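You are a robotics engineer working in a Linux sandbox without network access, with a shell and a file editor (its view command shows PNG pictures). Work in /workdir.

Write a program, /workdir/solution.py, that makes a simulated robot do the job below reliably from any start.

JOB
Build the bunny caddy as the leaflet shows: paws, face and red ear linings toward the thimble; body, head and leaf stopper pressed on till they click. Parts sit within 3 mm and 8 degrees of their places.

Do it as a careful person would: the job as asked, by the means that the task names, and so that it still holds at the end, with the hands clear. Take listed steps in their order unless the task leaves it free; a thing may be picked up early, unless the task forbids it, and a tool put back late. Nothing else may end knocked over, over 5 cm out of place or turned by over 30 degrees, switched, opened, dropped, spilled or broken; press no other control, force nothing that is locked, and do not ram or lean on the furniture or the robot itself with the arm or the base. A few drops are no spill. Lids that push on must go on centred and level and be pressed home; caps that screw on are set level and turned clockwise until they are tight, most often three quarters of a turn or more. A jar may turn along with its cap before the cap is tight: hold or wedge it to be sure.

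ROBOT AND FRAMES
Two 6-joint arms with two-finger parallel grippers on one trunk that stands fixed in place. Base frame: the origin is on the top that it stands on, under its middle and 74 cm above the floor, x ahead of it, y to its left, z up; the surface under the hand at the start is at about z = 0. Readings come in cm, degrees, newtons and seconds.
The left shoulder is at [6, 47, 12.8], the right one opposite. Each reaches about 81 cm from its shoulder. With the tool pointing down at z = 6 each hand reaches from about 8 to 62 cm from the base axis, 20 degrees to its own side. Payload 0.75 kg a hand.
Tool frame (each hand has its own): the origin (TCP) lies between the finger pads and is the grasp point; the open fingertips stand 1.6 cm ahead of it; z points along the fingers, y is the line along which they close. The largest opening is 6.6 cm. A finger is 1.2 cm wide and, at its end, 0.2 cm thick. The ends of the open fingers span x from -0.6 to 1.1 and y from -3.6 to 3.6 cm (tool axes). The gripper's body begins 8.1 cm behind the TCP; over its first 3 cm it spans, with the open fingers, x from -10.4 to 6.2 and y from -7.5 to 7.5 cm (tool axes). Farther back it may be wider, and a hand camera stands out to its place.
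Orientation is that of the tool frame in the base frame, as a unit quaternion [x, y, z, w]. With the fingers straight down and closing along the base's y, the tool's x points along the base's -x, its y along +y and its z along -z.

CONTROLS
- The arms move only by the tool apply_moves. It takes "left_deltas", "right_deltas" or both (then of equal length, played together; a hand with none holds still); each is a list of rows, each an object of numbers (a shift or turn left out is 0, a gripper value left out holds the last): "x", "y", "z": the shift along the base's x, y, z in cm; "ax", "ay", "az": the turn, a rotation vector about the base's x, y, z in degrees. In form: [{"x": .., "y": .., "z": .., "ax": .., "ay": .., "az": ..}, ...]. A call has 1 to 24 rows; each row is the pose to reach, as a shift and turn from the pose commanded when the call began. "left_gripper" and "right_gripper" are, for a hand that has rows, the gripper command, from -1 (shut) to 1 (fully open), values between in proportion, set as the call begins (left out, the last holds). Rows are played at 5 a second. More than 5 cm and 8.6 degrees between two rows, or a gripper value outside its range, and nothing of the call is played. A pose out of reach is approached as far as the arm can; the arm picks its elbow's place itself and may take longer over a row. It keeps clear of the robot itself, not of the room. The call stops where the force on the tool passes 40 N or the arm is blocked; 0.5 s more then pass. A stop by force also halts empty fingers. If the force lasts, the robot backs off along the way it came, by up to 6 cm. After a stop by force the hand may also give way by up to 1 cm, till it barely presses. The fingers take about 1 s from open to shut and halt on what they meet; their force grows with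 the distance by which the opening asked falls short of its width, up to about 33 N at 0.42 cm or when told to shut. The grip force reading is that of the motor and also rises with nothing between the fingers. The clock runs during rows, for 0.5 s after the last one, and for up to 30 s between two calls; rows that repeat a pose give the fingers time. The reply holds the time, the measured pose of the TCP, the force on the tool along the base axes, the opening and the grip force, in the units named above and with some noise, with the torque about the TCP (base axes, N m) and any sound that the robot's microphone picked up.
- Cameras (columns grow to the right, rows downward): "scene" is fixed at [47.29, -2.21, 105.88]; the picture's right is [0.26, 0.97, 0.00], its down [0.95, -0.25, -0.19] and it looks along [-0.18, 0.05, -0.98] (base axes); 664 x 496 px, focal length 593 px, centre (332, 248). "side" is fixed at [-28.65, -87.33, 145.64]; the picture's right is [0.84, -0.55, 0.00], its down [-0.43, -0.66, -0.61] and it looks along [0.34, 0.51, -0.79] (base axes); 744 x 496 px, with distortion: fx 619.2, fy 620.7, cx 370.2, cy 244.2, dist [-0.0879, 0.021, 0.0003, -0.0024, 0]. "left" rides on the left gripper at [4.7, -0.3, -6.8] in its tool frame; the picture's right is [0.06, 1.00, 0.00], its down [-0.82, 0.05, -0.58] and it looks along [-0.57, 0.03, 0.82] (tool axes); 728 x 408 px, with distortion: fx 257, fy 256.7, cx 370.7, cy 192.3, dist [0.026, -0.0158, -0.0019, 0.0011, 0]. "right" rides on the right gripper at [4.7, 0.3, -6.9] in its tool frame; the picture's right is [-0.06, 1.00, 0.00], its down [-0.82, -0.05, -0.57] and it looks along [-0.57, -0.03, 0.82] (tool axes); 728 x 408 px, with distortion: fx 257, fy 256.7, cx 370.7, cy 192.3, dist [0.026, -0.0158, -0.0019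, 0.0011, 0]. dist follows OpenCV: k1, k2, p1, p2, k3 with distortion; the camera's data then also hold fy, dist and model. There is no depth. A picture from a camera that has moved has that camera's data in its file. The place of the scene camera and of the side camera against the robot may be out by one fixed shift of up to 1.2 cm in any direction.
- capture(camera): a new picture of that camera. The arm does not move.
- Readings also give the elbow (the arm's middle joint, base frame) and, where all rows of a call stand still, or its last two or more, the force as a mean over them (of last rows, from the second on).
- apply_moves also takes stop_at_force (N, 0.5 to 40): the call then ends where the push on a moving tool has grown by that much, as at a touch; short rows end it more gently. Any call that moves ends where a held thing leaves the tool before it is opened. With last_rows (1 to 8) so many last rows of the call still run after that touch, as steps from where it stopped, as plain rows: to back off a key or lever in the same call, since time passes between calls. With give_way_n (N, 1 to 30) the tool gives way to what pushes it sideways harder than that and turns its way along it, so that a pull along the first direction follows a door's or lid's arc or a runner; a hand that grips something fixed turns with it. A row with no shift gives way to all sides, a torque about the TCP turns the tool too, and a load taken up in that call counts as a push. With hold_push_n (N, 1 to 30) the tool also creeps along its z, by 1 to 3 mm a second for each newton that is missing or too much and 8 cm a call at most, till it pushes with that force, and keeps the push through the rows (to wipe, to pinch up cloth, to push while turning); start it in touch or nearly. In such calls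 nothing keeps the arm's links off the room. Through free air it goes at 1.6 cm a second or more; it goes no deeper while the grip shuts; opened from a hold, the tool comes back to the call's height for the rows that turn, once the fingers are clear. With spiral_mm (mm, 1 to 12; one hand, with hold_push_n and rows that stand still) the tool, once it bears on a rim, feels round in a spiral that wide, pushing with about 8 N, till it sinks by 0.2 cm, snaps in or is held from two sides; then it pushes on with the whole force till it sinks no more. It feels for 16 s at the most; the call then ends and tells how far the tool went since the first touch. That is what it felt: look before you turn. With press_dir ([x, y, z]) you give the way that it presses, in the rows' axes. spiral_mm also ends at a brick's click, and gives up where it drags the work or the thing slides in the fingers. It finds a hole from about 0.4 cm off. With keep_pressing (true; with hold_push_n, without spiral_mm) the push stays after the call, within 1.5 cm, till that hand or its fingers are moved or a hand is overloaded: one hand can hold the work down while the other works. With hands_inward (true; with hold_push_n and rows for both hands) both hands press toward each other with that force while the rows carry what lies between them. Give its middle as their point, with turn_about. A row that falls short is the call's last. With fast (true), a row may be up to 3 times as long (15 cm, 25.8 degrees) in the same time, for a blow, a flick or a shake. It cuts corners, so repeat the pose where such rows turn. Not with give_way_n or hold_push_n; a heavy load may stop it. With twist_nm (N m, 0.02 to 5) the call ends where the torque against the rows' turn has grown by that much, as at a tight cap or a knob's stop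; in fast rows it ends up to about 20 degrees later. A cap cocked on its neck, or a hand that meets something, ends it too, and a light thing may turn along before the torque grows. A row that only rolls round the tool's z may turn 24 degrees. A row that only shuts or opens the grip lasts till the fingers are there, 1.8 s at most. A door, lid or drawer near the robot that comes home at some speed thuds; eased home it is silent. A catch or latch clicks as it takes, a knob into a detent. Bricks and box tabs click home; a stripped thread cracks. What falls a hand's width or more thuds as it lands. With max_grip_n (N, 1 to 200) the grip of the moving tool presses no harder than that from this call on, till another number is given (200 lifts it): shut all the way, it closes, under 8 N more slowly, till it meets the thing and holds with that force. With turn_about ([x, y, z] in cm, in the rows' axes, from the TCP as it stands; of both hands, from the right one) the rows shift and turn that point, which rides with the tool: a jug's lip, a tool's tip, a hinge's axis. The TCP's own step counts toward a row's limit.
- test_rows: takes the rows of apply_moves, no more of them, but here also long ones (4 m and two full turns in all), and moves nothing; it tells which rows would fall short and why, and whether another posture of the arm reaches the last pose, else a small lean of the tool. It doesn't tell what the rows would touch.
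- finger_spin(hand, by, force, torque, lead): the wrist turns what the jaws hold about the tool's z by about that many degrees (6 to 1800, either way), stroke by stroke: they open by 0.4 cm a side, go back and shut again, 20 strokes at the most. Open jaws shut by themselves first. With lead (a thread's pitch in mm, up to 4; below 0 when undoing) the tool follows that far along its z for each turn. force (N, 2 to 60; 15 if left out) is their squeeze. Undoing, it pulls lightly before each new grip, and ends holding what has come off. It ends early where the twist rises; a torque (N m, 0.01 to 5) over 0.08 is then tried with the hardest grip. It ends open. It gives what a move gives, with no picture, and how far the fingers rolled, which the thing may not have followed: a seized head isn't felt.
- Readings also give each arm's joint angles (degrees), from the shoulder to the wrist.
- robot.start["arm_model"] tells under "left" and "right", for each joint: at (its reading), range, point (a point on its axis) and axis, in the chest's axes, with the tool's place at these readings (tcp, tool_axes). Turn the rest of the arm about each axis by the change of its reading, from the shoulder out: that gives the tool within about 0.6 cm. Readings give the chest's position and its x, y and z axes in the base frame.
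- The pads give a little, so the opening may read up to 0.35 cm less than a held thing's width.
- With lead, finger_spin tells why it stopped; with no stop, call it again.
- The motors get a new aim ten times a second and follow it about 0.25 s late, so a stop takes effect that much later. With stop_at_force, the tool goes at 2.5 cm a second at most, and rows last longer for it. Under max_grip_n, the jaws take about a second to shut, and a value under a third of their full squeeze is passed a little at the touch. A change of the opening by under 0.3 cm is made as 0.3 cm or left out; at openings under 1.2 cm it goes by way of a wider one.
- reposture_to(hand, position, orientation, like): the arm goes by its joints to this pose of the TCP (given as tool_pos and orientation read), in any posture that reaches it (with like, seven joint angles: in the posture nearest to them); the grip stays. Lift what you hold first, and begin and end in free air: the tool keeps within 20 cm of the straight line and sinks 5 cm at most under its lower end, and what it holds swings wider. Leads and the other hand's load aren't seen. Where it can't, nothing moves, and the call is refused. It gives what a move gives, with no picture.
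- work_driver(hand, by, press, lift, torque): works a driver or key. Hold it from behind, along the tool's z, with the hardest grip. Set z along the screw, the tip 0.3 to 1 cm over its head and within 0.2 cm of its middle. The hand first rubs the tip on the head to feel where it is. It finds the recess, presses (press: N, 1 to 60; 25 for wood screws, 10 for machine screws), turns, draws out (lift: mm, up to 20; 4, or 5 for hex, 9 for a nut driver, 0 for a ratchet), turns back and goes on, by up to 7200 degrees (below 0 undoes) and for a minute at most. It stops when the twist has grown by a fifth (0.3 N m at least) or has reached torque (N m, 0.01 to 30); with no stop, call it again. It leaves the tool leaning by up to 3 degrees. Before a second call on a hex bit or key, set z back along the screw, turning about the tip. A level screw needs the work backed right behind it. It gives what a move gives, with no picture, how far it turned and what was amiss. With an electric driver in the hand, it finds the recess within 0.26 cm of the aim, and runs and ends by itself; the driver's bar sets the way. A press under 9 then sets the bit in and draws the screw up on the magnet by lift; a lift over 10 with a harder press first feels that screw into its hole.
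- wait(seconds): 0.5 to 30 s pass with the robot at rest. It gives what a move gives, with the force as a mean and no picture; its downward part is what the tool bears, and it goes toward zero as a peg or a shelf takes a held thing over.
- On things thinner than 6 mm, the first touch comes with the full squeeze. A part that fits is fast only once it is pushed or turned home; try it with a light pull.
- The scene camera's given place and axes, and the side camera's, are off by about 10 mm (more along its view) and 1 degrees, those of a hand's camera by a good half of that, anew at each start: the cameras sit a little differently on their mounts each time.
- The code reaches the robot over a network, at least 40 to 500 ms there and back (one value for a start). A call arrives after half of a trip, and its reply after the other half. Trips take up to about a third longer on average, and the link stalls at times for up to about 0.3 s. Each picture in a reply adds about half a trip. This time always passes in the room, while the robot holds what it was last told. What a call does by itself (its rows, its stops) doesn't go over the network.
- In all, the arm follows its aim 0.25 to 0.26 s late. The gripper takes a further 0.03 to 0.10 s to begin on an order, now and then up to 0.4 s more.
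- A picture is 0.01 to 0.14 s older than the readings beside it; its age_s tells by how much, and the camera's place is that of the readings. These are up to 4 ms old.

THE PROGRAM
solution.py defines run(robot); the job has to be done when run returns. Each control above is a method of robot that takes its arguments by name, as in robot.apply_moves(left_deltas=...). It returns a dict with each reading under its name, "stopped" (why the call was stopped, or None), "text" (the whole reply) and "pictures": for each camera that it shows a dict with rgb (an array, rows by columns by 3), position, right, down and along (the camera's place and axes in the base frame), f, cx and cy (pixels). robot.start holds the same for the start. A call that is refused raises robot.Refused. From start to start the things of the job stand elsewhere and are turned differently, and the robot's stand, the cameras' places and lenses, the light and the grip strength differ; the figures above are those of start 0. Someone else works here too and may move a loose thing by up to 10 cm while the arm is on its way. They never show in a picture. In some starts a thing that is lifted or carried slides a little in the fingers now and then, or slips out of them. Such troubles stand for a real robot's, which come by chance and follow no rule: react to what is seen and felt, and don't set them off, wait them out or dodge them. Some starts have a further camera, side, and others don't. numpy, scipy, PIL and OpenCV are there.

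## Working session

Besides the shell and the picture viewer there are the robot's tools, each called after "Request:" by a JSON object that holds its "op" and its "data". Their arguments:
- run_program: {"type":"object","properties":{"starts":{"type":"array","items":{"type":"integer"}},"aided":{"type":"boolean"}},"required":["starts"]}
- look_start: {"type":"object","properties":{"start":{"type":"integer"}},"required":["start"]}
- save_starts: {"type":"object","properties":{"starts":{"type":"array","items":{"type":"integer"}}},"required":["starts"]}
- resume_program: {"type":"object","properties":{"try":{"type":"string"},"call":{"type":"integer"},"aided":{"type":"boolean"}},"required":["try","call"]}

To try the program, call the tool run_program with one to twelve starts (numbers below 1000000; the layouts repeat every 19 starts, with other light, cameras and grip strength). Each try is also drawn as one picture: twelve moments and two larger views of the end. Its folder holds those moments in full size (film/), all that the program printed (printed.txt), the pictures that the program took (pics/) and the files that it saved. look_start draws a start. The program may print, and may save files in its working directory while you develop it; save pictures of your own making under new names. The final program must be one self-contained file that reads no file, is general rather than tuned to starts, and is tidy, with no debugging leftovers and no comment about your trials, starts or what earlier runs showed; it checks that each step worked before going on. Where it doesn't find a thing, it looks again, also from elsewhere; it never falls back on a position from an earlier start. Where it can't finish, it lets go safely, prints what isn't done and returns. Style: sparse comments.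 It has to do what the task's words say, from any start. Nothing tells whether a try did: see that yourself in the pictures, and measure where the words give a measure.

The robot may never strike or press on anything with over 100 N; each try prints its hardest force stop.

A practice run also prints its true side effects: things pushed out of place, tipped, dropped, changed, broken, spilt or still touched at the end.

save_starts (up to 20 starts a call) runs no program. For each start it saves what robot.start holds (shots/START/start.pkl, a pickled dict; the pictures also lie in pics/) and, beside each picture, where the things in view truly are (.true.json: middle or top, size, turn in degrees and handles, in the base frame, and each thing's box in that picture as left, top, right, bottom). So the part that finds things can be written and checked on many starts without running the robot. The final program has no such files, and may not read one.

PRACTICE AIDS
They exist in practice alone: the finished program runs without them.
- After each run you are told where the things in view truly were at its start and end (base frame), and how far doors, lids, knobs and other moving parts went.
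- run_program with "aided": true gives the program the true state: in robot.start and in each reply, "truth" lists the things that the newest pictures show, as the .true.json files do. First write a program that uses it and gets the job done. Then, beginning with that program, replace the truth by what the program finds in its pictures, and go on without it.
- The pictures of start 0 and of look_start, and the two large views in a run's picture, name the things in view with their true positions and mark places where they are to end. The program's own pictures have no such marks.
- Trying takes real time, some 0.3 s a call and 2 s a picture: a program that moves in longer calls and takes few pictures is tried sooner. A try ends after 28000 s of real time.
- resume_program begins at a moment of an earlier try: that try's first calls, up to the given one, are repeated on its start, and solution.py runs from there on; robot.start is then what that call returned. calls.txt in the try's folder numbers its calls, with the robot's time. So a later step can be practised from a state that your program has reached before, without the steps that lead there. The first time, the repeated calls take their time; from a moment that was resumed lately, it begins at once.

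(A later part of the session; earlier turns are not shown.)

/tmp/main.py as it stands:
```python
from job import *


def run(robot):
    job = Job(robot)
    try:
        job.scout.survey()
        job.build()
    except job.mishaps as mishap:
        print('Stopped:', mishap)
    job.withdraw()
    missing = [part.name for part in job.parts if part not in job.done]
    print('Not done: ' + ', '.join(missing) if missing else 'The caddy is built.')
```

```bash
cd /workdir && wc -l geo.py kin.py parts.py vision.py arm.py rig.py calib.py find.py grip.py job.py main.py && cat find.py
```

```text
   396 geo.py
    52 kin.py
   139 parts.py
   229 vision.py
   146 arm.py
   334 rig.py
   130 calib.py
   538 find.py
   134 grip.py
   418 job.py
    13 main.py
  2529 total
from calib import *


# ---------------------------------------------------------------- finding things

class Mosaic:
    """What several views show above a patch of the table."""

    STEP = 0.5

    def __init__(self, views, solids=(), centre=(30, 0), reach=200):
        self.views, self.solids = views, solids
        self.xs, self.ys = (np.arange(max(low, c - reach), min(high, c + reach), self.STEP)
                            for c, (low, high) in zip(np.clip(centre, (0, -60), (62, 60)), ((-10, 68), (-66, 66))))
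        self.layers = {}

    def layer(self, z):
        """For each view: the cells it shows at height z, their pixels, colours and weights."""
        if z not in self.layers:
            X = grid(self.xs, self.ys, [z])
            self.layers[z] = []
            for view in self.views:
                cells = np.flatnonzero(norm(X - view.eye) < min(55, 3 * view.eye[2]))
                cells = cells[view.shows(X[cells])]
                rays = X[cells] - view.eye
                cells = cells[cast_all(self.solids, view.eye, unit(rays))[0] > norm(rays) - 2]
                uv = view.pixels(X[cells])
                self.layers[z].append((view, cells, X[cells], view.colours(uv), 25 / np.maximum(norm(X[cells] - view.eye), 20)))
        return self.layers[z]

    def mean(self, z, judge):
        total, weight = np.zeros((2, len(self.xs) * len(self.ys)))
        for view, cells, X, F, w in self.layer(z):
            total[cells] += w * judge(view, X, F)
            weight[cells] += w
        return (total / (weight + 0.4)).reshape(len(self.xs), -1)

    def votes(self, paint, z):
        return self.mean(z, lambda view, X, F: likeness(F, paint))

    def ball_votes(self, radius, z):
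        def ringed(view, X, F):
            score = np.zeros(len(X))
            cream = likeness(F, CREAM) > 0.3
            X = X[cream, None]
            u = unit(np.cross(X - view.eye, view.pose[:3, 1] + 0.01))
            v = unit(np.cross(X - view.eye, u))
            a = 2 * np.pi * spaced(12, 1)[:, None]
            ring = u * np.cos(a) + v * np.sin(a)
            A, B = (view.colours(view.pixels(X + r * ring)) for r in (radius - 0.4, radius + 0.5))
            edge = np.clip((contrast(A, B) - 0.03) / 0.12, 0, 1) * likeness(A, CREAM)
            score[cream] = np.sqrt(edge * np.roll(edge, 6, 1)).mean(1)
            return score

        return self.mean(z, ringed)

    def ridge_votes(self, width, z):
        def ridge(view, X, F):
            ring = width / 2 * rz(np.arange(0, 360, 30))[:, :, 0]
            darker = np.clip((F[:, :1] - view.colours(view.pixels(X[:, None] + ring))[..., 0]) / 0.15, 0, 1)
            return likeness(F, CREAM) * np.minimum(darker, np.roll(darker, 6, 1)).mean(1)

        return self.mean(z, ridge)

    def peaks(self, layers, size, least, most):
        blob = np.max([gaussian_filter(votes, 0.35 * size / self.STEP) - 0.7 * gaussian_filter(votes, 1.6 * size / self.STEP)
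                       for votes in layers], 0)
        i, j = np.nonzero((blob == maximum_filter(blob, 7)) & (blob > least))
        order = np.argsort(-blob[i, j])[:most]
        return np.c_[self.xs[i], self.ys[j]][order]

    def plan(self, probes, yaws, z):
        """The score and pose at which probes (paint, weight, points) agree best with the table, best first."""
        maps = [self.votes(paint, z).astype('f4') for paint, _, _ in probes]
        best, turned = np.full(maps[0].shape, -9.0), np.zeros(maps[0].shape)
        for yaw in yaws:
            score = 0
            for votes, (_, weight, points) in zip(maps, probes):
                cells = np.rint(np.array(points) @ rz(yaw)[:2, :2].T / self.STEP).astype(int) + 55
                kernel = np.zeros((111, 111), 'f4')
                np.add.at(kernel, tuple(cells.T), weight / len(cells))
                score = score + cv2.filter2D(votes, -1, kernel, borderType=cv2.BORDER_CONSTANT)
            turned, best = np.where(score > best, yaw, turned), np.maximum(score, best)
        i, j = np.nonzero(best == maximum_filter(best, 31))
        return [pose([self.xs[i[k]], self.ys[j[k]], 0], rz(turned[i[k], j[k]])) for k in np.argsort(-best[i, j])]


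def frame(w, h, n=9):
    s = np.linspace(-0.5, 0.5, n)
    return np.vstack([grid(s * w, [-h / 2, h / 2]), grid([-w / 2, w / 2], s * h)])


BASE_PLAN = [(MINT, 1, frame(19, 11)), (MINT, -1, frame(23.5, 15)), (MINT, -0.3, [CARROT_HOLE, THIMBLE_PEG, BODY_PEG])]
BOARD_PLAN = [(FELT, 1, frame(21.5, 19.5)), (FELT, -1, frame(25, 23)), (FELT, -0.5, frame(11, 1.5) + [0, 7]),
              (BROWN, 0.5, frame(11, 1.5) + [0, 7])]
LEAFLET_PLAN = [(WHITE, 1, grid(np.arange(-20, 21, 2), [0.7, 1.5])), (WHITE, -1, grid(np.arange(-20, 21, 2), [-0.7, -2])),
                (WHITE, -0.3, grid([-22, 22], [0.7, 1.5]))]


def nearest_views(views, point, solids, most):
    def shows(view):
        rays = point + grid(*[(-0.7, 0.7)] * 3) - view.eye
        return (view.shows(rays + view.eye) & (cast_all(solids, view.eye, unit(rays))[0] > norm(rays) - 2.5)).mean() > 0.6

    return sorted(filter(shows, views), key=lambda view: norm(view.eye - point))[:most]


def fit_flat(thing, guesses, views, others=()):
    """Puts a thing that lies flat at the best of the guesses, refined; tells the score."""
    found = []
    for thing.pose in guesses:
        seen = sorted(views, key=lambda view: -view.shows(at(thing.pose, thing.shape.cloud)).mean()
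                      / norm(view.eye - at(thing.pose, thing.shape.middle)))[:5]
        score = Fit({thing: FLAT}, seen, others, (10, 7, 4, 3, 2), STILL).score[thing]
        found.append((score, thing.pose))
    score, thing.pose = max(found, key=lambda pair: pair[0])
    return score


# From the head's centre: the ear slots, the neck hole, the eyes and the nose.
HEAD_MARKS = np.array([(-SLOT_X, 0, 2.33), (SLOT_X, 0, 2.33), (0, 0, -2.2),
                       (-0.98, -2.33, 0.78), (0.98, -2.33, 0.78), (0, -2.75, 0)])


def head_marks(view, centre, rotations):
    """How plainly each mark shows with the head in each rotation, how squarely it faces the view, and where it is."""
    out = HEAD_MARKS @ np.swapaxes(rotations, 1, 2)
    X = centre + out
    plain = np.median(view.colours(view.pixels(centre + grid(*[(-1.2, 0, 1.2)] * 3)))[:, 0])
    F = view.colours(view.pixels(X))
    there = np.clip((plain - F[..., 0] - 0.25) / 0.45, 0, 1)
    there[:, -1] = np.clip((F[:, -1, 1] - 0.14) / 0.1, 0, 1)
    return there, (unit(out) * unit(view.eye - X)).sum(-1) * view.shows(X) * (X[..., 2] > 0.6), X


def head_turn(centre, views, rotations):
    """The rotation in which the head's marks match the views best."""
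    score = 0
    for view in views:
        there, square, _ = head_marks(view, centre, rotations)
        score += ((there - 0.35) * np.clip(3 * square - 0.3, 0, 1)) @ [1.5, 1.5, 1.5, 1, 1, 1]
    return rotations[np.argmax(score)]


def face_votes(head, views, solids):
    """Above zero if the views show the face where the head's pose has it, below zero if on the far side."""
    total = 0
    for view in views:
        T = head.placed(view.tools)
        there, square, X = head_marks(view, at(T, head.blob), T[:3, :3] @ rz([0, 180]))
        rays = (X - view.eye).reshape(-1, 3)
        clear = (cast_all(solids, view.eye, unit(rays))[0] > norm(rays)).reshape(2, -1)
        total += ((2 * there - 1) * (square > 0.25) * clear)[:, 3:].sum(1) @ [1, -1]
    return total


def body_spin(T, views, solids):
    """The turn about its axis that brings a body at T to look as in the views."""
    turns = np.arange(-180, 180, 10)
    scores = match(BODY, T @ pose(R=rz(turns)), np.zeros((1, 3)), views, solids, 0.15)[:, 0]
    return turns[(scores + 0.015 * (turns == 0)).argmax()]


def heights(solids, xy):
    eye = np.array([30, 0, 5000])
    rays = unit(np.c_[xy, np.zeros(len(xy))] - eye)
    return np.maximum(eye[2] + cast_all(solids, eye, rays)[0] * rays[:, 2], 0)


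def ground(things):
    return [(thing.shape, thing.pose) for thing in things if not isinstance(thing, Part)]


def credit(T, views, others):
    """How far a lying ear's fit may be trusted: it must not sink into things, nor be darker than its surroundings."""
    points = at(T, EAR.cloud)
    tops = [heights(ground(others), points[:, :2] + aside) for aside in grid(*[(-0.35, 0.35)] * 2)]
    across = at(T, UP * 0.9) + 0.4 * UP + np.outer((0, -1.1, 1.1), unit(np.cross(T[:3, 2], UP)))
    light = np.array([view.colours(view.pixels(across))[:, 0] for view in views if view.shows(across).all()]).reshape(-1, 3)
    lighter = (light[:, 0] - light[:, 1:].min(1)).sum() / (len(light) + 0.1)
    return np.interp((np.min(tops, 0) - points[:, 2]).max(), (0.45, 0.85), (1, 0.3)) * np.interp(lighter, (-0.1, 0.1), (0.3, 1))


def identify(part, xy, views, others):
    """Puts the part in the resting pose near xy that fits the views best; tells the score."""
    solids = [(thing.shape, thing.pose) for thing in others]
    under = ground(thing for thing in others if thing.shape is not LEAFLET)
    levels = np.unique(heights(under, xy + grid(*[(-1.5, 0, 1.5)] * 2)).round(1))
    levels = levels[levels < 2.6] if levels[0] < 2.6 else np.array([DECK])
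    seen = nearest_views(views, np.r_[xy, levels[-1] + 1.5], solids, 4)
    if not seen:
        return 0
    poses = np.array([part.resting(np.r_[xy, levels[-1]], R) for R in part.rests])
    steps = np.arange(-1.6, 1.7, 0.4)
    shifts = grid(steps, steps, levels - levels[-1])
    scores = match(part.shape, poses, shifts, seen[:3], solids)
    merit, found = scores.max(1), [(0, None)]
    for _ in range(4):
        i = merit.argmax()
        if merit[i] < max(0.6 * scores.max(), 0.04):
            break
        part.pose = shifted(poses[i], shifts[scores[i].argmax()])
        found.append((settle_pose(part, seen, others), part.pose))
        merit[angle(poses[:, :3, 2], poses[i, :3, 2]) < 40] = 0
    score, part.pose = max(found, key=lambda pair: pair[0])
    return score


def painted(shape, T, views, solids):
    """What share of the shape's surface has its own colours in the views."""
    inner, hits = at(T, 0.7 * shape.probes + 0.3 * shape.middle), []
    for view in views:
        rays = unit(inner - view.eye)
        depth, paint, _ = cast_all([(shape, T)], view.eye, rays)
        plain = view.shows(inner) & (paint > DARK) & (cast_all(solids, view.eye, rays)[0] > depth)
        hits += list(likeness(view.colours(view.pixels(inner)), paint)[plain])
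    return sum(hits) / (len(hits) + 3)


def settle_pose(part, views, others):
    """Refines a part's pose, trying the ways it may be turned in itself; tells the score."""
    def refined(T, reaches, give=LOOSE):
        part.pose = T
        return Fit({part: give}, views, others, reaches, STILL).score[part], part.pose

    shape, first, solids = part.shape, part.pose, [(thing.shape, thing.pose) for thing in others]
    score, T = refined(first, (8, 6, 4, 3, 2))
    if shape is HEAD:
        centre = at(T, part.blob)
        for rotations in (rz(np.arange(0, 360, 3)), Rotation.random(20000, random_state=0).as_matrix()):
            R = head_turn(centre, views, rotations)
            score, T = max((score, T), refined(pose(centre - R @ part.blob, R), (4, 3, 2)), key=lambda pair: pair[0])
    elif shape is BODY:
        score, T = refined(T @ pose(R=rz(body_spin(T, views, solids))), (5, 4, 3, 2))
    elif shape is EAR and abs(T[2, 2]) < 0.7:
        resting = refined(first, (8, 6, 4, 3, 2), np.where(np.abs(first[2, :3]) > 0.7, [[0.05], [20]], [[3], [0.5]]).ravel())
        score, T = max(((s * credit(U, views, others), U) for s, U in ((score, T), resting)), key=lambda pair: pair[0])
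    plumb = UP * np.sign(T[2, 2])
    if angle(T[:3, 2], plumb) < 20:
        R, middle = swing(T[:3, 2], plumb) @ T[:3, :3], at(T, shape.middle)
        level = refined(pose(middle - R @ shape.middle, R), (4, 3, 2), np.array([3, 3, 3, 0.1, 0.1, 20]))
        if level[0] > score - 0.05:
            score, T = level
    part.pose = T
    if (shape is HEAD and face_votes(part, views, solids) + 0.5 * T[:3, 1] @ first[:3, 1] < 0
            or shape is EAR and painted(EAR, T @ ABOUT, views, solids) > painted(EAR, T, views, solids) + 0.1):
        part.pose = T @ ABOUT
    return score * min(1, painted(shape, part.pose, views, solids) / 0.5)


def recognise(part, views, others):
    """Refines the part's pose in close views, or tries its other ways of lying there; tells the score."""
    xy = at(part.pose, part.shape.middle)[:2]
    found = [(settle_pose(part, views, others), part.pose)]
    if found[0][0] < 0.45:
        found.append((identify(part, xy, views, others) - 0.05, part.pose))
    score, part.pose = max(found, key=lambda pair: pair[0])
    return score


def seat_guess(part, views, others):
    """The part's pose on its seat, as high and, if it has play there, as slanted as it looks."""
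    turned = part.goal @ pose(R=rz(0 if part.pose is None else azimuth((inv(part.goal) @ part.pose)[:3, 0])))
    outward = np.sign(part.seat[0, 3]) * np.arange(-6, 25, 3)
    slants = grid(np.arange(-6, 7, 3), outward, [0]) if part.shape is EAR else np.zeros((1, 3))
    poses = [turned @ pose(UP * 0.6, turn(slant)) @ pose(-UP * 0.6) for slant in slants]
    shifts = np.arange(0, part.depth, 0.4)[:, None] * turned[:3, 2]
    scores = match(part.shape, poses, shifts, views, [(thing.shape, thing.pose) for thing in others]) - 0.04 * shifts.any(1)
    i, j = np.unravel_index(scores.argmax(), scores.shape)
    return shifted(poses[i], shifts[j])


def candidates(part, mosaic):
    if part.shape is HEAD:
        yield from mosaic.peaks([mosaic.ball_votes(2.6, z) for z in (2.3, 3.1)], 1.2, 0.04, 10)
        return
    layers = [mosaic.votes(part.paint, z) ** 2 for z in (1.2, 2.3, 3.1, 4.5)]
    yield from mosaic.peaks(layers, part.shape.half.min() + 0.5, 0.02, 6)
    if part.shape is SPOOL:
        yield from mosaic.peaks([mosaic.votes(WOOD, z + 4.2) ** 2 for z in (0, BOARD_TOP)], 2.2, 0.02, 6)
    if part.shape is EAR:
        yield from mosaic.peaks([mosaic.ridge_votes(2.6, z + 0.6) for z in (0, BOARD_TOP, DECK)], 1.8, 0.04, 10)


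def search(part, mosaic, others, places, blanks):
    """Puts the part where the mosaic's views show it best, at one of places or away from blanks; tells the score."""
    solids = [(thing.shape, thing.pose) for thing in others]
    taken = [at(t.pose, t.shape.middle) for t in others if t.shape is part.shape]
    found = [(0, None)]

    def note(score):
        if all(norm(at(part.pose, part.shape.middle) - twin) > 1.5 for twin in taken):
            found.append((score, part.pose))

    for place in places:
        part.pose = place
        score = settle_pose(part, nearest_views(mosaic.views, at(place, part.shape.middle), solids, 4), others)
        if score > 0.25 and norm(part.pose[:3, 3] - place[:3, 3]) < 1.2:
            note(score + 0.2)
    for xy in candidates(part, mosaic):
        if max(score for score, _ in found) > 0.7:
            break
        column = np.c_[[xy] * 3, (1.5, 3, 5)]
        if any(norm(xy - blank) < 3 for blank in blanks) or any(
                isinstance(t, Part) and t.shape.distance(at(inv(t.pose), column)).min() < -0.2 for t in others):
            continue
        score = identify(part, xy, mosaic.views, others)
        if score and -0.6 < at(part.pose, part.shape.cloud)[:, 2].min() < 3.2:
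            note(score)
    score, part.pose = max(found, key=lambda pair: pair[0])
    return score


def clutter(views, solids):
    """The large heaps that are none of the solids: the cells through which hardly any view shows bare table."""
    axes = np.arange(0, 64), np.arange(-70, 71), np.arange(0.3, 9)
    X = grid(*axes)
    odd, seen = np.zeros((2, len(X)))
    for view in views:
        cells = np.flatnonzero(view.shows(X) & (norm(X - view.eye) < 55))
        uv, size = view.pixels(X[cells]), view.size // 4
        known = cast_all(solids, view.eye, view.rays(grid(*map(np.arange, size)) * 4 + 1.5))[0].reshape(size) < np.inf
        free = ~maximum_filter(known, 3)[tuple((uv // 4).astype(int).T)]
        seen[cells] += free
        odd[cells] += free & (likeness(view.colours(uv), TABLE) < 0.3)
    filled = (odd > 0.7 * seen + 0.2).reshape([len(axis) for axis in axes])
    filled = np.logical_and.accumulate(binary_closing(np.pad(filled, 1, 'edge'))[1:-1, 1:-1, 1:-1], 2)
    heaps, _ = label(binary_opening(filled[..., 0], np.ones((3, 3))))
    large = (np.bincount(heaps.ravel()) > 50)[heaps] & (heaps > 0)
    filled &= maximum_filter(large, 3)[..., None]
    return [(Shape(Heap(filled, X[0])), np.eye(4))] * int(filled.any())


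class Scout:
    """Finds the things on the table, and finds them again when they are not where they were."""

    ANYWHERE = (Shape(Hull(grid([-10, 70], [-70, 70], [0, 8.5]))), np.eye(4))
    BEYOND = (Shape(Hull([(x, y, z) for x, z in ((43, 0), (57, 29), (80, 0), (80, 29)) for y in (-35, 35)])), np.eye(4))

    def __init__(self, rig):
        self.rig = rig
        self.base, self.leaflet = Thing('base', BASE), Thing('leaflet', LEAFLET)
        self.boards = [Thing('bunny board', BUNNY_BOARD), Thing('notions board', NOTIONS_BOARD)]
        self.parts = kit(self.base)
        rig.things = [self.base, self.leaflet, *self.boards, *self.parts]
        rig.unknown, self.heaps = [self.ANYWHERE, self.BEYOND], []
        cells = grid(np.arange(0, 61, 3), np.arange(-60, 61, 3), [2])
        self.cells = cells[gaps(rig.fixtures, cells, 0) > 1]

    def others(self, *things):
        return [t for t in self.rig.things if t.pose is not None and t not in things]

    def covered(self, view):
        distance = norm(self.cells - view.eye)
        return view.shows(self.cells) & (distance < min(42, 2 * view.eye[2]))

    def sweep(self, arm, views, weight, count):
        """Adds up to count views of the cells that weigh most and have been seen least."""
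        rig, cells = self.rig, self.cells
        rig.park(rig.other(arm))
        for _ in range(count):
            want = weight * 0.35 ** sum(map(self.covered, views)) * (cells[:, 1] * arm.chain.side > -8)
            if want.sum() < 0.04 * weight.sum():
                break
            targets = cells[rig.random.choice(len(cells), 200, p=want / want.sum())]
            q = rig.viewpoints(arm, targets, (22, 36), (45, 88))[:300]
            framed, distance = in_sight(arm, q, cells)
            eyes = (arm.tool(q) @ arm.mount)[:, :3, 3]
            framed &= distance < np.minimum(42, 2 * eyes[:, 2:])
            best = np.argsort(-(framed @ want))[:20]
            value = np.array([(framed[k] & (cast_all(rig.fixtures + arm.bulk(q[k])[1:], eyes[k], unit(cells - eyes[k]))[0]
                                            > distance[k])) @ want for k in best])
            if len(best) and rig.go_to_one(arm, q[best[np.argsort(0.03 * effort(arm, q[best]) - value / (value.max() + 1e-9))]]):
                views.append(rig.capture(arm))

    def spot_leaflet(self, views):
        if fit_flat(self.leaflet, Mosaic(views).plan(LEAFLET_PLAN, np.arange(-110, -69, 2), 0)[:2], views) < 0.3:
            self.leaflet.pose = None

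    def moved(self, thing, views):
        """Whether the views show the thing's place without it."""
        known = thing.pose
        fit = Fit({thing: FLAT / 10}, views, self.others(thing), (4, 3, 2), STILL)
        thing.pose = known
        return fit.count[thing] > 60 and fit.score[thing] < 0.3

    def spot_boards(self, views):
        """Finds the boards that are unknown or have moved; the parts on them move along."""
        known = {board: board.pose for board in self.boards}
        lost = [board for board in self.boards if board.pose is None or self.moved(board, views[-8:])]
        guesses = Mosaic(views).plan(BOARD_PLAN, np.arange(0, 360, 4), BOARD_TOP)[:3] if lost else []
        fits = [(fit_flat(board, [T], views, self.others(*lost)), board, board.pose) for board in lost for T in guesses]
        for board in lost:
            board.pose = None
        for score, board, T in sorted(fits, key=lambda fit: -fit[0]):
            if score > 0.4 and board.pose is None and all(
                    other.pose is None or norm(other.pose[:3, 3] - T[:3, 3]) > 18 for other in self.boards):
                board.pose = T
        for board in lost:
            if known[board] is not None:
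                board.pose = known[board] if board.pose is None else board.pose
                for part in self.parts:
                    if part.pose is not None and not part.holder and (
                            np.abs(at(inv(known[board]) @ part.pose, part.shape.middle)[:2]) < board.shape.half[:2]).all():
                        part.pose = board.pose @ inv(known[board]) @ part.pose

    def usual_places(self, part, views):
        """Where the part may stand half hidden: on its seat once it has been handled, or an ear in the rack."""
        places, rack = [], self.boards[0].pose
        if part.last is not None and part.on.pose is not None:
            seen = nearest_views(views, at(part.goal, part.shape.middle), self.rig.solids((part,)), 3)
            places.append(seat_guess(part, seen, self.others(part)))
        if part.shape is EAR and rack is not None:
            places += [rack @ pose([x, 7, BOARD_TOP]) for x in (-3.5, 3.5)]
        return places

    def close_views(self, part):
        """Two close views of where the part is thought to be, by the nearer arm that can take them."""
        rig, views = self.rig, []
        for arm in sorted(rig.arms, key=lambda arm: -arm.chain.side * part.pose[1, 3]):
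            for _ in range(2 - len(views)):
                rig.park(rig.other(arm))
                view = rig.watch(arm, at(part.pose, part.shape.probes), [view.eye for view in views], (part,), (13, 26), (35, 88))
                views += [view] * (view is not None)
        return views

    def spot_parts(self, parts, views, sure, *patch):
        """Finds these parts in the views; a find that scores under sure is looked at closely before it is believed."""
        screens = [(t.shape, t.pose) for t in self.others() if t is self.leaflet]
        mosaic = Mosaic(views[:], screens, *patch)
        for part in sorted(parts, key=lambda part: (part.shape in (HEAD, THIMBLE)) + 2 * (part.shape is EAR)):
            pale, blanks = 0.1 * (part.shape in (HEAD, EAR)), []
            for _ in range(3):
                score = search(part, mosaic, self.others(part), self.usual_places(part, views), blanks)
                if score > sure + pale:
                    break
                close = self.close_views(part) if score > 0.2 else []
                if close and recognise(part, close, self.others(part)) > 0.27 + pale:
                    break
                doubtful, part.pose = part.pose, None
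                if score <= 0.2:
                    break
                blanks.append(at(doubtful, part.shape.middle)[:2])
                views += close
                mosaic = Mosaic(views[:], screens, *patch)

    @contextmanager
    def wary(self):
        """Keeps the hands above anything that may stand where it isn't known to."""
        rig = self.rig
        for arm in rig.arms:
            rig.park(arm)
        rig.unknown = [self.ANYWHERE] + [self.BEYOND] * (self.leaflet.pose is None)
        try:
            yield
        finally:
            rig.unknown = self.heaps + [self.BEYOND] * (self.leaflet.pose is None)

    def survey(self):
        with self.wary():
            self.base.pose, views = calibrate(self.rig)
            for _ in range(3):
                fresh = []
                for arm in self.rig.arms:
                    self.sweep(arm, fresh, np.ones(len(self.cells)), 7)
                views += fresh
                if self.leaflet.pose is None:
                    self.spot_leaflet(views)
                self.spot_boards(views)
                self.spot_parts([part for part in self.parts if part.pose is None], views, 0.42)
                if all(thing.pose is not None for thing in self.rig.things):
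                    break
            self.heaps = clutter(views, self.rig.solids())
        self.check_base()

    def check_base(self):
        rig = self.rig
        with self.wary():
            view = rig.watch(rig.arms[0], at(self.base.pose, BASE.probes), (), (self.base,), (22, 30), (45, 88))
        if view is not None and self.moved(self.base, [view]):
            self.find_base()

    def forget(self, part):
        if part.last is None:
            part.last = at(part.placed(self.rig.tools()), part.shape.middle)
        if part.holder:
            part.holder.load = None
        part.pose = part.holder = None

    def look_round(self, last):
        """Takes more and more views, in widening circles round last."""
        views, away = [], norm(self.cells[:, :2] - last[:2])
        for reach, count in ((10, 3), (22, 3), (200, 7), (200, 4)):
            weight = np.exp(-(away / reach) ** 2)
            arms = [arm for arm in self.rig.arms if arm.load is None]
            for arm in sorted(arms, key=lambda arm: -arm.chain.side * (weight @ self.cells[:, 1]))[:1 + (reach > 10)]:
                self.sweep(arm, views, weight, count)
            yield views, reach

    def find(self, part):
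        last = self.base.pose[:3, 3] if part.last is None else part.last
        with self.wary():
            for views, reach in self.look_round(last):
                self.spot_boards(views)
                self.spot_parts([part], views, 1, last[:2], reach + 4)
                if part.pose is not None:
                    return
        raise Trouble(f'the {part.name} was not found')

    def find_base(self):
        last = self.base.pose
        with self.wary():
            for views, _ in self.look_round(last[:3, 3]):
                found = Mosaic(views).plan(BASE_PLAN, np.arange(0, 180, 4), DECK)[:1]
                if fit_flat(self.base, [T @ pose(R=rz(a)) for T in found for a in (0, 180)], views) > 0.4:
                    return
                self.base.pose = last
        raise Trouble('the caddy base was not found')

    def spots(self, part):
        """Bare places on the table or a board with room round them, the best first."""
        xs, ys = np.arange(6, 54, 0.5), np.arange(-46, 46, 0.5)
        xy = grid(xs, ys)
        top = heights(self.rig.solids((part,)) + self.rig.fixtures, xy)
        top[gaps(self.heaps, np.c_[xy, top], 0) < 1] = 9
        top = top.reshape(len(xs), -1)

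        def within(mask):
            return distance_transform_edt(np.pad(mask, 1), 0.5)[1:-1, 1:-1].ravel()

        level = np.maximum(within(top < 0.1), within(np.abs(top - BOARD_TOP) < 0.1))
        score = np.minimum(within(top < 1), 9) - 0.08 * np.abs(xy[:, 1]) - 0.08 * np.abs(xy[:, 0] - 27)
        score[level < part.shape.half.max() + 1] = -99
        for _ in range(6):
            best = score.argmax()
            if score[best] > -99:
                yield np.r_[xy[best], top.flat[best]]
            score[norm(xy - xy[best]) < 12] = -99
```

```bash
cd /workdir && cat job.py main.py
```

```text
from grip import *


# ---------------------------------------------------------------- the job

SEEN, EMPTY = 0.3, 0.2
MOUTH = grid((-1.2, 1.2), (-1.2, 1.2), (-1, 0, 0.6))


def play_of(part):
    """How far the part may be from its known pose; the pads leave it little play across their faces."""
    if part.holder is None:
        return np.array([0.5, 0.5, 0.5, 8, 8, 8])
    tilt = 1 if part.holder.gap < 0.8 else 5 if part.shape in (HEAD, EAR) else 2.5
    return np.array([0.4, 0.06, 0.4, tilt, 8, tilt])


class Job:
    def __init__(self, robot):
        self.rig = Rig(robot)
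        self.scout = Scout(self.rig)
        self.base, self.parts = self.scout.base, self.scout.parts
        self.done = []
        self.mishaps = (Trouble, robot.Refused, ValueError, IndexError)

    # Looking

    def confirm(self, part, views):
        """Refines the part's pose in fresh views; forgets it if the last of them doesn't show it there."""
        before, others = part.pose, self.scout.others(part)
        score = recognise(part, views, others)
        T = part.pose if part.faced else spun_like(part.pose, before)
        last = Fit({part: LOOSE / 100}, views[-1:], others, (3, 2)).score[part]
        part.pose = T
        if score < 0.22 or last < 0.12 or self.afloat(part) > 0.8:
            part.pose = before
            self.scout.forget(part)
            raise Trouble(f'the {part.name} is not where it was')

    def follow_base(self, before, apart=()):
        for part in self.done:
            if part not in apart:
                part.pose = self.base.pose @ inv(before) @ part.pose

    def measure(self, part, views):
        """Fits the part, the base and what the part goes on together; tells the part's score."""
        give = {part: play_of(part), self.base: FLAT * [0.5, 0.5, 1, 1, 1, 0.5]}
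        if part.on is not self.base:
            give[part.on] = np.array([0.3, 0.3, 0.05, 1.5, 1.5, 3])
        before = {thing: thing.pose for thing in give}
        fit = Fit(give, views, self.scout.others(*give), (10, 7, 5, 3, 2, 2), (0.08, 0.25))
        if fit.score[self.base] < 0.25 and fit.count[self.base] > 40:
            for thing in give:
                thing.pose = before[thing]
            self.scout.find_base()
            self.follow_base(before[self.base])
            return None
        self.follow_base(before[self.base], give)
        if fit.score[part] < SEEN:
            part.pose = before[part]
        elif not part.faced:
            part.pose = spun_like(part.pose, before[part])
        return fit.score[part]

    def side_views(self, arm, part, probes):
        views = []
        for spans in (((11, 20), (12, 55)), ((11, 28), (8, 80))):
            while len(views) < 2:
                view = self.rig.watch(arm, probes, [view.eye for view in views], (part, part.on), *spans)
                if view is None:
                    break
                views.append(view)
        return views

    def regard(self, part, views):
        """Finds how the part sits in the fingers; with several views, also after it slid far. Tells if it is seen."""
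        held, tool, others = part.pose, part.holder.tool(), self.scout.others(part)

        def refined(T):
            part.pose = T
            return Fit({part: play_of(part)}, views, others, (10, 7, 5, 3, 2), STILL).score[part], part.pose

        found = [(SEEN, held), refined(held)]
        if len(views) > 1:
            steps = np.arange(-1.8, 1.9, 0.3)
            poses = tool @ pose(PAD_X * X_AXIS + 0.5 * UP, ry(np.arange(-54, 55, 9))) @ shifted(held, -PAD_X * X_AXIS - 0.5 * UP)
            solids = [(thing.shape, thing.pose) for thing in others]
            shifts = grid(steps, [0], steps) @ tool[:3, :3].T
            found.append(refined(inv(tool) @ best_match(part.shape, poses, shifts, views, solids)))
        score, T = max(found, key=lambda pair: pair[0])
        part.pose = T if part.faced else spun_like(T, held)
        return score > SEEN

    def check_grip(self, part):
        rig, arm = self.rig, part.holder
        rig.relax(arm)
        own = rig.capture(arm)
        if not self.regard(part, [own]):
            probes = at(part.placed(rig.tools()), part.shape.probes)
            self.regard(part, self.side_views(rig.other(arm), part, probes) + [own])
            rig.park(rig.other(arm))

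    def check_front(self, part, views):
        """Tells if the held part's front is where it is thought to be; if not, turns its pose to suit."""
        rig, turn = self.rig, 0
        T, solids = part.placed(rig.tools()), rig.solids((part,))
        if part.shape is BODY:
            turn = body_spin(T, views, solids)
        elif part.shape is HEAD:
            for side in (0, 180, 0):
                if abs(face_votes(part, views, solids)) < 2:
                    probes = at(T, part.blob - 2.7 * rz(side + np.arange(-60, 61, 30))[:, :, 1])
                    view = rig.watch(rig.other(part.holder), probes, (), (), (11, 26), (8, 50))
                    views = views + [view] * (view is not None)
            turn = 180 * (face_votes(part, views, solids) < 0)
        if abs(turn) > 20:
            part.pose = part.pose @ pose(R=rz(turn))
        return abs(turn) <= 20

    def inspect(self, part, views):
        """Measures how the part sits; takes a closer look before it finds fault."""
        rig = self.rig
        part.pose = seat_guess(part, views, self.scout.others(part))
        if (self.measure(part, views) or 0) > SEEN and part.in_place():
            return
        views = []
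        for arm in rig.arms:
            rig.park(rig.other(arm))
            views += self.side_views(arm, part, at(part.goal, part.shape.probes))
        part.pose = seat_guess(part, views, self.scout.others(part))
        if (self.measure(part, views) or 0) < SEEN:
            self.scout.forget(part)

    # Handling

    def afloat(self, part):
        """How far the part seems to be above what it rests on; below zero, how deep in it."""
        points = at(part.pose, part.shape.cloud)
        return min(points[:, 2].min(), gaps(self.rig.solids((part,)), points, 0).min())

    def socketed(self, part):
        return part.engaged() or (self.afloat(part) < -0.4 and angle(part.pose[:3, 2], UP) < 25)

    def grounded(self, part):
        """The part's pose, raised out of whatever it seems to sink into."""
        return part.pose if self.socketed(part) else shifted(part.pose, UP * np.clip(-self.afloat(part), 0, 0.4))

    def opening(self, arm, tool, width, most, part):
        """The widest opening, up to most beyond width, that keeps the fingers clear."""
        choices = np.minimum(width + np.linspace(most, TIGHT, 4), WIDEST)
        clear = self.rig.clearance(arm, np.tile(arm.joints(tool), (4, 1)), choices, (part,), alone=True)
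        return choices[(clear >= min(0.4, clear[-1] - 0.05)).argmax()]

    def stand_off(self, arm, tool):
        """Joints that hold the hand back from tool, as far as it takes to be well clear of things."""
        q = arm.joints(tool @ pose(-UP * (STANDOFF + np.arange(5.0))[:, None]))
        usable = (np.abs(q - q[0]).max(1) < 25) & (arm.chain.room(q) > 2)
        return q[np.where(usable, np.minimum(self.rig.clearance(arm, q), 1.5), -99).argmax()]

    def pick(self, grips, move):
        """Takes the part up; tells False if it lies too differently from what the move was planned for."""
        rig, part, arm = self.rig, grips.part, move.arm
        rig.park(rig.other(arm))
        grip, width = inv(self.grounded(part)) @ move.pick, grips.width[move.kind]
        view = rig.watch(arm, at(part.pose, part.shape.probes), [at(move.pick, arm.mount[:3, 3] - UP * STANDOFF)], (part,))
        gap = self.opening(arm, move.pick, width, 1.9, part)
        rig.narrow(arm, min(gap, arm.gap))
        rig.travel(arm, self.stand_off(arm, move.pick))
        rig.relax(arm, gap, rows=3)
        self.confirm(part, [view] * (view is not None) + [rig.capture(arm)])
        tool = self.grounded(part) @ grip
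        change = offset(tool, move.pick)
        if norm(change[:3]) > 0.7 or norm(change[3:]) > 8:
            return False
        grips.tried.append(tool)
        try:
            for back, tolerance in ((2.6, ROUGH), (0.6, SNUG), (0, SNUG)):
                rig.servo(arm, tool @ pose(-UP * back), tolerance, rounds=3)
                if norm(at(tool, -UP * back) - arm.tool()[:3, 3]) > 0.6:
                    raise Trouble(f'the hand did not get to the {part.name}')
            if part.shape is EAR and width > 1 and not self.socketed(part):
                rig.sink(arm, tool, UP, np.zeros(3), 0.3, -0.7, 2)
        except Trouble:
            arm.anchor(rig.slide(arm, tool @ pose(-UP * STANDOFF)))
            raise
        rig.relax(arm, 0, rows=4)
        self.feel(arm, part, width)
        rise = part.goal[:3, 2] * (part.depth + 1.5) if part.engaged() else UP * LIFT
        move.rests = [part.pose] * (not self.socketed(part))
        move.rests[:0] = [move.place @ inv(grip)] * (not move.seating)
        held, contact = inv(arm.tool()) @ part.pose, UP * grips.height[move.kind]
        R = held[:3, :3]
        if part.shape is not HEAD:
            R = swing(R @ grip[:3, 1], Y_AXIS) @ R
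        part.pose, part.last = pose(at(held, contact) * [1, 0, 1] - R @ contact, R), None
        part.holder, arm.load = arm, part
        arm.anchor(rig.slide(arm, shifted(arm.tool(), rise)))
        self.feel(arm, part, width)
        return True

    def feel(self, arm, part, width):
        """Makes sure that what the fingers hold is as wide as the part."""
        if not max(width - 0.6, EMPTY) < arm.gap < width + 0.35:
            self.let_go(arm, part)
            self.scout.forget(part)
            raise Trouble(f'the fingers do not hold the {part.name}')

    def let_go(self, arm, part):
        """Opens the hand and draws it back."""
        rig = self.rig
        part.pose, part.holder, arm.load = part.placed(rig.tools()), None, None
        rig.relax(arm, rows=2)
        rig.relax(arm, self.opening(arm, arm.tool(), arm.gap + 0.2, 1.4, part), rows=3)
        arm.anchor(rig.slide(arm, arm.tool() @ pose(-UP * STANDOFF)))

    @staticmethod
    def over(part, goal, like, rise=0):
        """The tool pose, near like, that holds the part at goal moved by rise."""
        return shifted(goal if part.faced else spun_like(goal, like @ part.pose), rise) @ inv(part.pose)

    def put_down(self, grips, choices):
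        """Sets the held part down at the first of these poses that the grip allows, else on any bare place."""
        rig, part, arm = self.rig, grips.part, grips.part.holder
        as_held = [rz(a) @ part.placed(rig.tools())[:3, :3] for a in range(0, 360, 45)]
        spots = list(self.scout.spots(part))
        anywhere = (part.resting(spot, R) for turns in (stable(part), as_held) for spot in spots for R in turns)
        blocked = []
        for rest in chain(choices, anywhere):
            (score,), (like,) = grips.held().rate(arm, rest)
            if score == -np.inf or any(norm(rest[:3, 3] - place) < 6 for place in blocked):
                continue
            rig.park(rig.other(arm))
            rig.travel(arm, arm.joints(self.over(part, rest, like, UP * LIFT)))
            self.check_grip(part)
            rig.servo(arm, self.over(part, rest, like, UP * 1.9), ROUGH, rounds=1)
            if rig.sink(arm, self.over(part, rest, like), UP, np.zeros(3), 0.2, -0.35, 4) < 0.7:
                return self.let_go(arm, part)
            blocked.append(rest[:3, 3])
            arm.anchor(rig.slide(arm, shifted(arm.tool(), UP * LIFT)))
        raise Trouble(f'there is no place to put the {part.name} down')

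    def insert(self, grips, like):
        """Sets the held part on its seat; tells whether it went in."""
        rig, part = self.rig, grips.part
        arm, near, enough = part.holder, False, part.depth * (0.35 if part.shape is EAR else 0.65)

        def above(height):
            return self.over(part, part.goal, like, part.goal[:3, 2] * height)

        for _ in range(6):
            if not near:
                rig.park(rig.other(arm))
                rig.travel(arm, arm.joints(above(part.depth + LIFT)))
                self.check_grip(part)
            if rig.clearance(arm, arm.joints(above(0)), without=(part,), alone=True) < -0.15:
                (score,), (like,) = grips.held().rate(arm, part.goal, seating=True)
                if score == -np.inf:
                    return False
                near = False
                continue
            rig.servo(arm, above(part.depth + 1.1), ROUGH, rounds=2)
            rig.relax(arm)
            probes = np.vstack([at(part.placed(rig.tools()), part.shape.probes), at(part.goal, MOUTH + UP * part.depth)])
            views = self.side_views(rig.other(arm), part, probes) + [rig.capture(arm)]
            aimed, score = above(0), self.measure(part, views)
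            near = score is not None
            if near and score < SEEN and not self.regard(part, views):
                return False
            change = offset(above(0), aimed)
            if not near or score < SEEN or norm(change[:3]) > 0.9 or norm(change[3:]) > 7:
                continue
            if not self.check_front(part, views):
                return False
            rig.heard.clear()
            grips.tried.append(above(0))
            if rig.sink(arm, above(0), part.goal[:3, 2], part.pose[:3, 3], part.depth, -0.35, 6) < enough:
                self.let_go(arm, part)
                part.clicked, part.presses = part.clicks and rig.clicked(), 0
                self.inspect(part, [rig.capture(arm) for arm in rig.arms])
                return True
        return False

    def touch(self, part, point, stroke=0):
        """Sets shut fingertips down on that point of the part, with room for the stroke; tells the arm and its tip."""
        rig = self.rig
        toward, tilt, roll = grid(np.arange(0, 360, 15), np.arange(0, 51, 5), (0, 180)).T
        tip = np.c_[PAD_X + 0.4 * np.cos(np.radians(roll)) * np.minimum(tilt / 10, 1), 0 * tilt, 1.6 + 0 * tilt]
        tools = pose(point, leaning(toward, tilt, roll)) @ pose(-tip)
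        scores = []
        for arm in rig.arms:
            q = arm.joints(np.stack([shifted(tools, step) for step in (-0.3 * UP, stroke - 0.3 * UP, LIFT * UP)]))
            clear = rig.clearance(arm, q[:2], 0, (part,), alone=True).min(0)
            scores.append(np.minimum(arm.chain.room(q).min(0), 20) - tilt / 2 + 15 * np.minimum(clear, 1) - 99 * (clear < 0.05))
        side, best = np.unravel_index(np.argmax(scores + rig.random.uniform(0, 1, np.shape(scores))), np.shape(scores))
        if scores[side][best] < -50:
            raise Trouble(f'there is no way to get at the {part.name}')
        arm, tool = rig.arms[side], tools[best]
        rig.park(rig.other(arm))
        rig.narrow(arm, 0)
        rig.travel(arm, arm.joints(shifted(tool, UP * LIFT)))
        rig.servo(arm, shifted(tool, UP * 1.1), ROUGH, tip[best], 2)
        rig.heard.clear()
        rig.sink(arm, tool, UP, tip[best], 0.15, -0.7, 3)
        return arm, tip[best]

    def press(self, part):
        """Presses on the part's top till it clicks."""
        rig = self.rig
        arm, tip = self.touch(part, at(part.pose, UP * part.shape.high[2]))
        if not rig.clicked():
            rig.push(arm, tip)
        rig.relax(arm, rows=2)
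        arm.anchor(rig.slide(arm, shifted(arm.tool(), UP * (LIFT + 0.3))))
        part.clicked, part.presses = rig.clicked(), part.presses + 1
        self.inspect(part, [rig.capture(arm) for arm in rig.arms])

    def drag(self, part):
        """Draws a part that leaves no room for the fingers away from what stands round it, by its top."""
        rig = self.rig
        points, middle = at(part.pose, part.shape.cloud), at(part.pose, part.shape.middle)
        ring = grid(*[np.arange(-6.5, 7)] * 2, [0])
        higher = heights(rig.solids((part,)) + rig.fixtures, (middle + ring)[:, :2]) > points[:, 2].min() + 0.6
        stroke = 3 * unit(0.01 * ([27, 0, middle[2]] - middle) - higher @ (ring / norm(ring)[:, None] ** 2))
        arm, _ = self.touch(part, points[(points[:, 2] - 0.4 * norm((points - middle)[:, :2])).argmax()], stroke)
        for step in (stroke - 0.2 * UP, UP * LIFT):
            arm.anchor(rig.slide(arm, shifted(arm.tool(), step)))

    # The steps

    def advance(self, grips):
        """Does the next thing that the part needs; tells whether it needs nothing more."""
        part = grips.part
        if part.holder:
            self.put_down(grips, [])
        elif part.pose is None:
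            self.scout.find(part)
        elif part.clicked and part.engaged():
            return True
        elif not part.in_place():
            move = plan(grips, self.grounded(part), self.scout.spots(part))
            if move is None:
                try:
                    if part.last is not None and not self.socketed(part):
                        self.drag(part)
                finally:
                    self.scout.forget(part)
                raise Trouble(f'no grip was found for the {part.name}')
            if self.pick(grips, move) and not (move.seating and self.insert(grips, move.place)):
                self.put_down(grips, move.rests)
                grips.detours += not move.seating
        elif part.clicks and part.presses < 4:
            self.press(part)
        else:
            return True
        return False

    def recover(self):
        """Takes stock after a mishap: the arms stop pressing, and what has left a hand counts as lost."""
        for arm in self.rig.arms:
            self.rig.relax(arm, rows=5)
            if arm.load and arm.gap < EMPTY:
                self.scout.forget(arm.load)

    def mount(self, part):
        grips, reasons = Grips(self.rig, part), ['it would not go home']
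        for _ in range(30):
            try:
                if self.advance(grips):
                    return self.done.append(part)
            except self.mishaps as mishap:
                reasons.append(str(mishap))
                self.recover()
                if reasons.count(reasons[-1]) > (1 if 'not found' in reasons[-1] else 4):
                    break
        raise Trouble(f'gave up on the {part.name}: {reasons[-1]}')

    def review(self):
        """Looks the whole caddy over and takes back what no longer sits in its place."""
        rig, views = self.rig, []
        probes = np.vstack([at(part.goal, part.shape.probes[:2]) for part in self.parts])
        for arm in rig.arms:
            rig.park(rig.other(arm))
            for _ in range(2):
                view = rig.watch(arm, probes, [view.eye for view in views], self.parts, (20, 30), (25, 65))
                views += [view] * (view is not None)
        for part in self.parts:
            if part.on.pose is not None:
                self.inspect(part, views)
            if part.on.pose is None or part.pose is None or not part.in_place():
                self.done.remove(part)

    def survey(self):
        for _ in range(2):
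            with suppress(*self.mishaps):
                return self.scout.survey()
            self.recover()
        self.scout.survey()

    def build(self):
        for _ in range(3):
            for part in self.parts:
                if part not in self.done:
                    self.mount(part)
            self.review()
            if len(self.done) == len(self.parts):
                return

    def withdraw(self):
        for arm in self.rig.arms:
            for _ in range(3):
                try:
                    self.recover()
                    if arm.load:
                        self.put_down(Grips(self.rig, arm.load), [])
                    self.rig.park(arm)
                    break
                except self.mishaps as mishap:
                    print('While withdrawing:', mishap)
from job import *


def run(robot):
    job = Job(robot)
    try:
        job.survey()
        job.build()
    except job.mishaps as mishap:
        print('Stopped:', mishap)
    job.withdraw()
    missing = [part.name for part in job.parts if part not in job.done or part.clicks != part.clicked]
    print('Not done: ' + ', '.join(missing) if missing else 'The caddy is built.')
```

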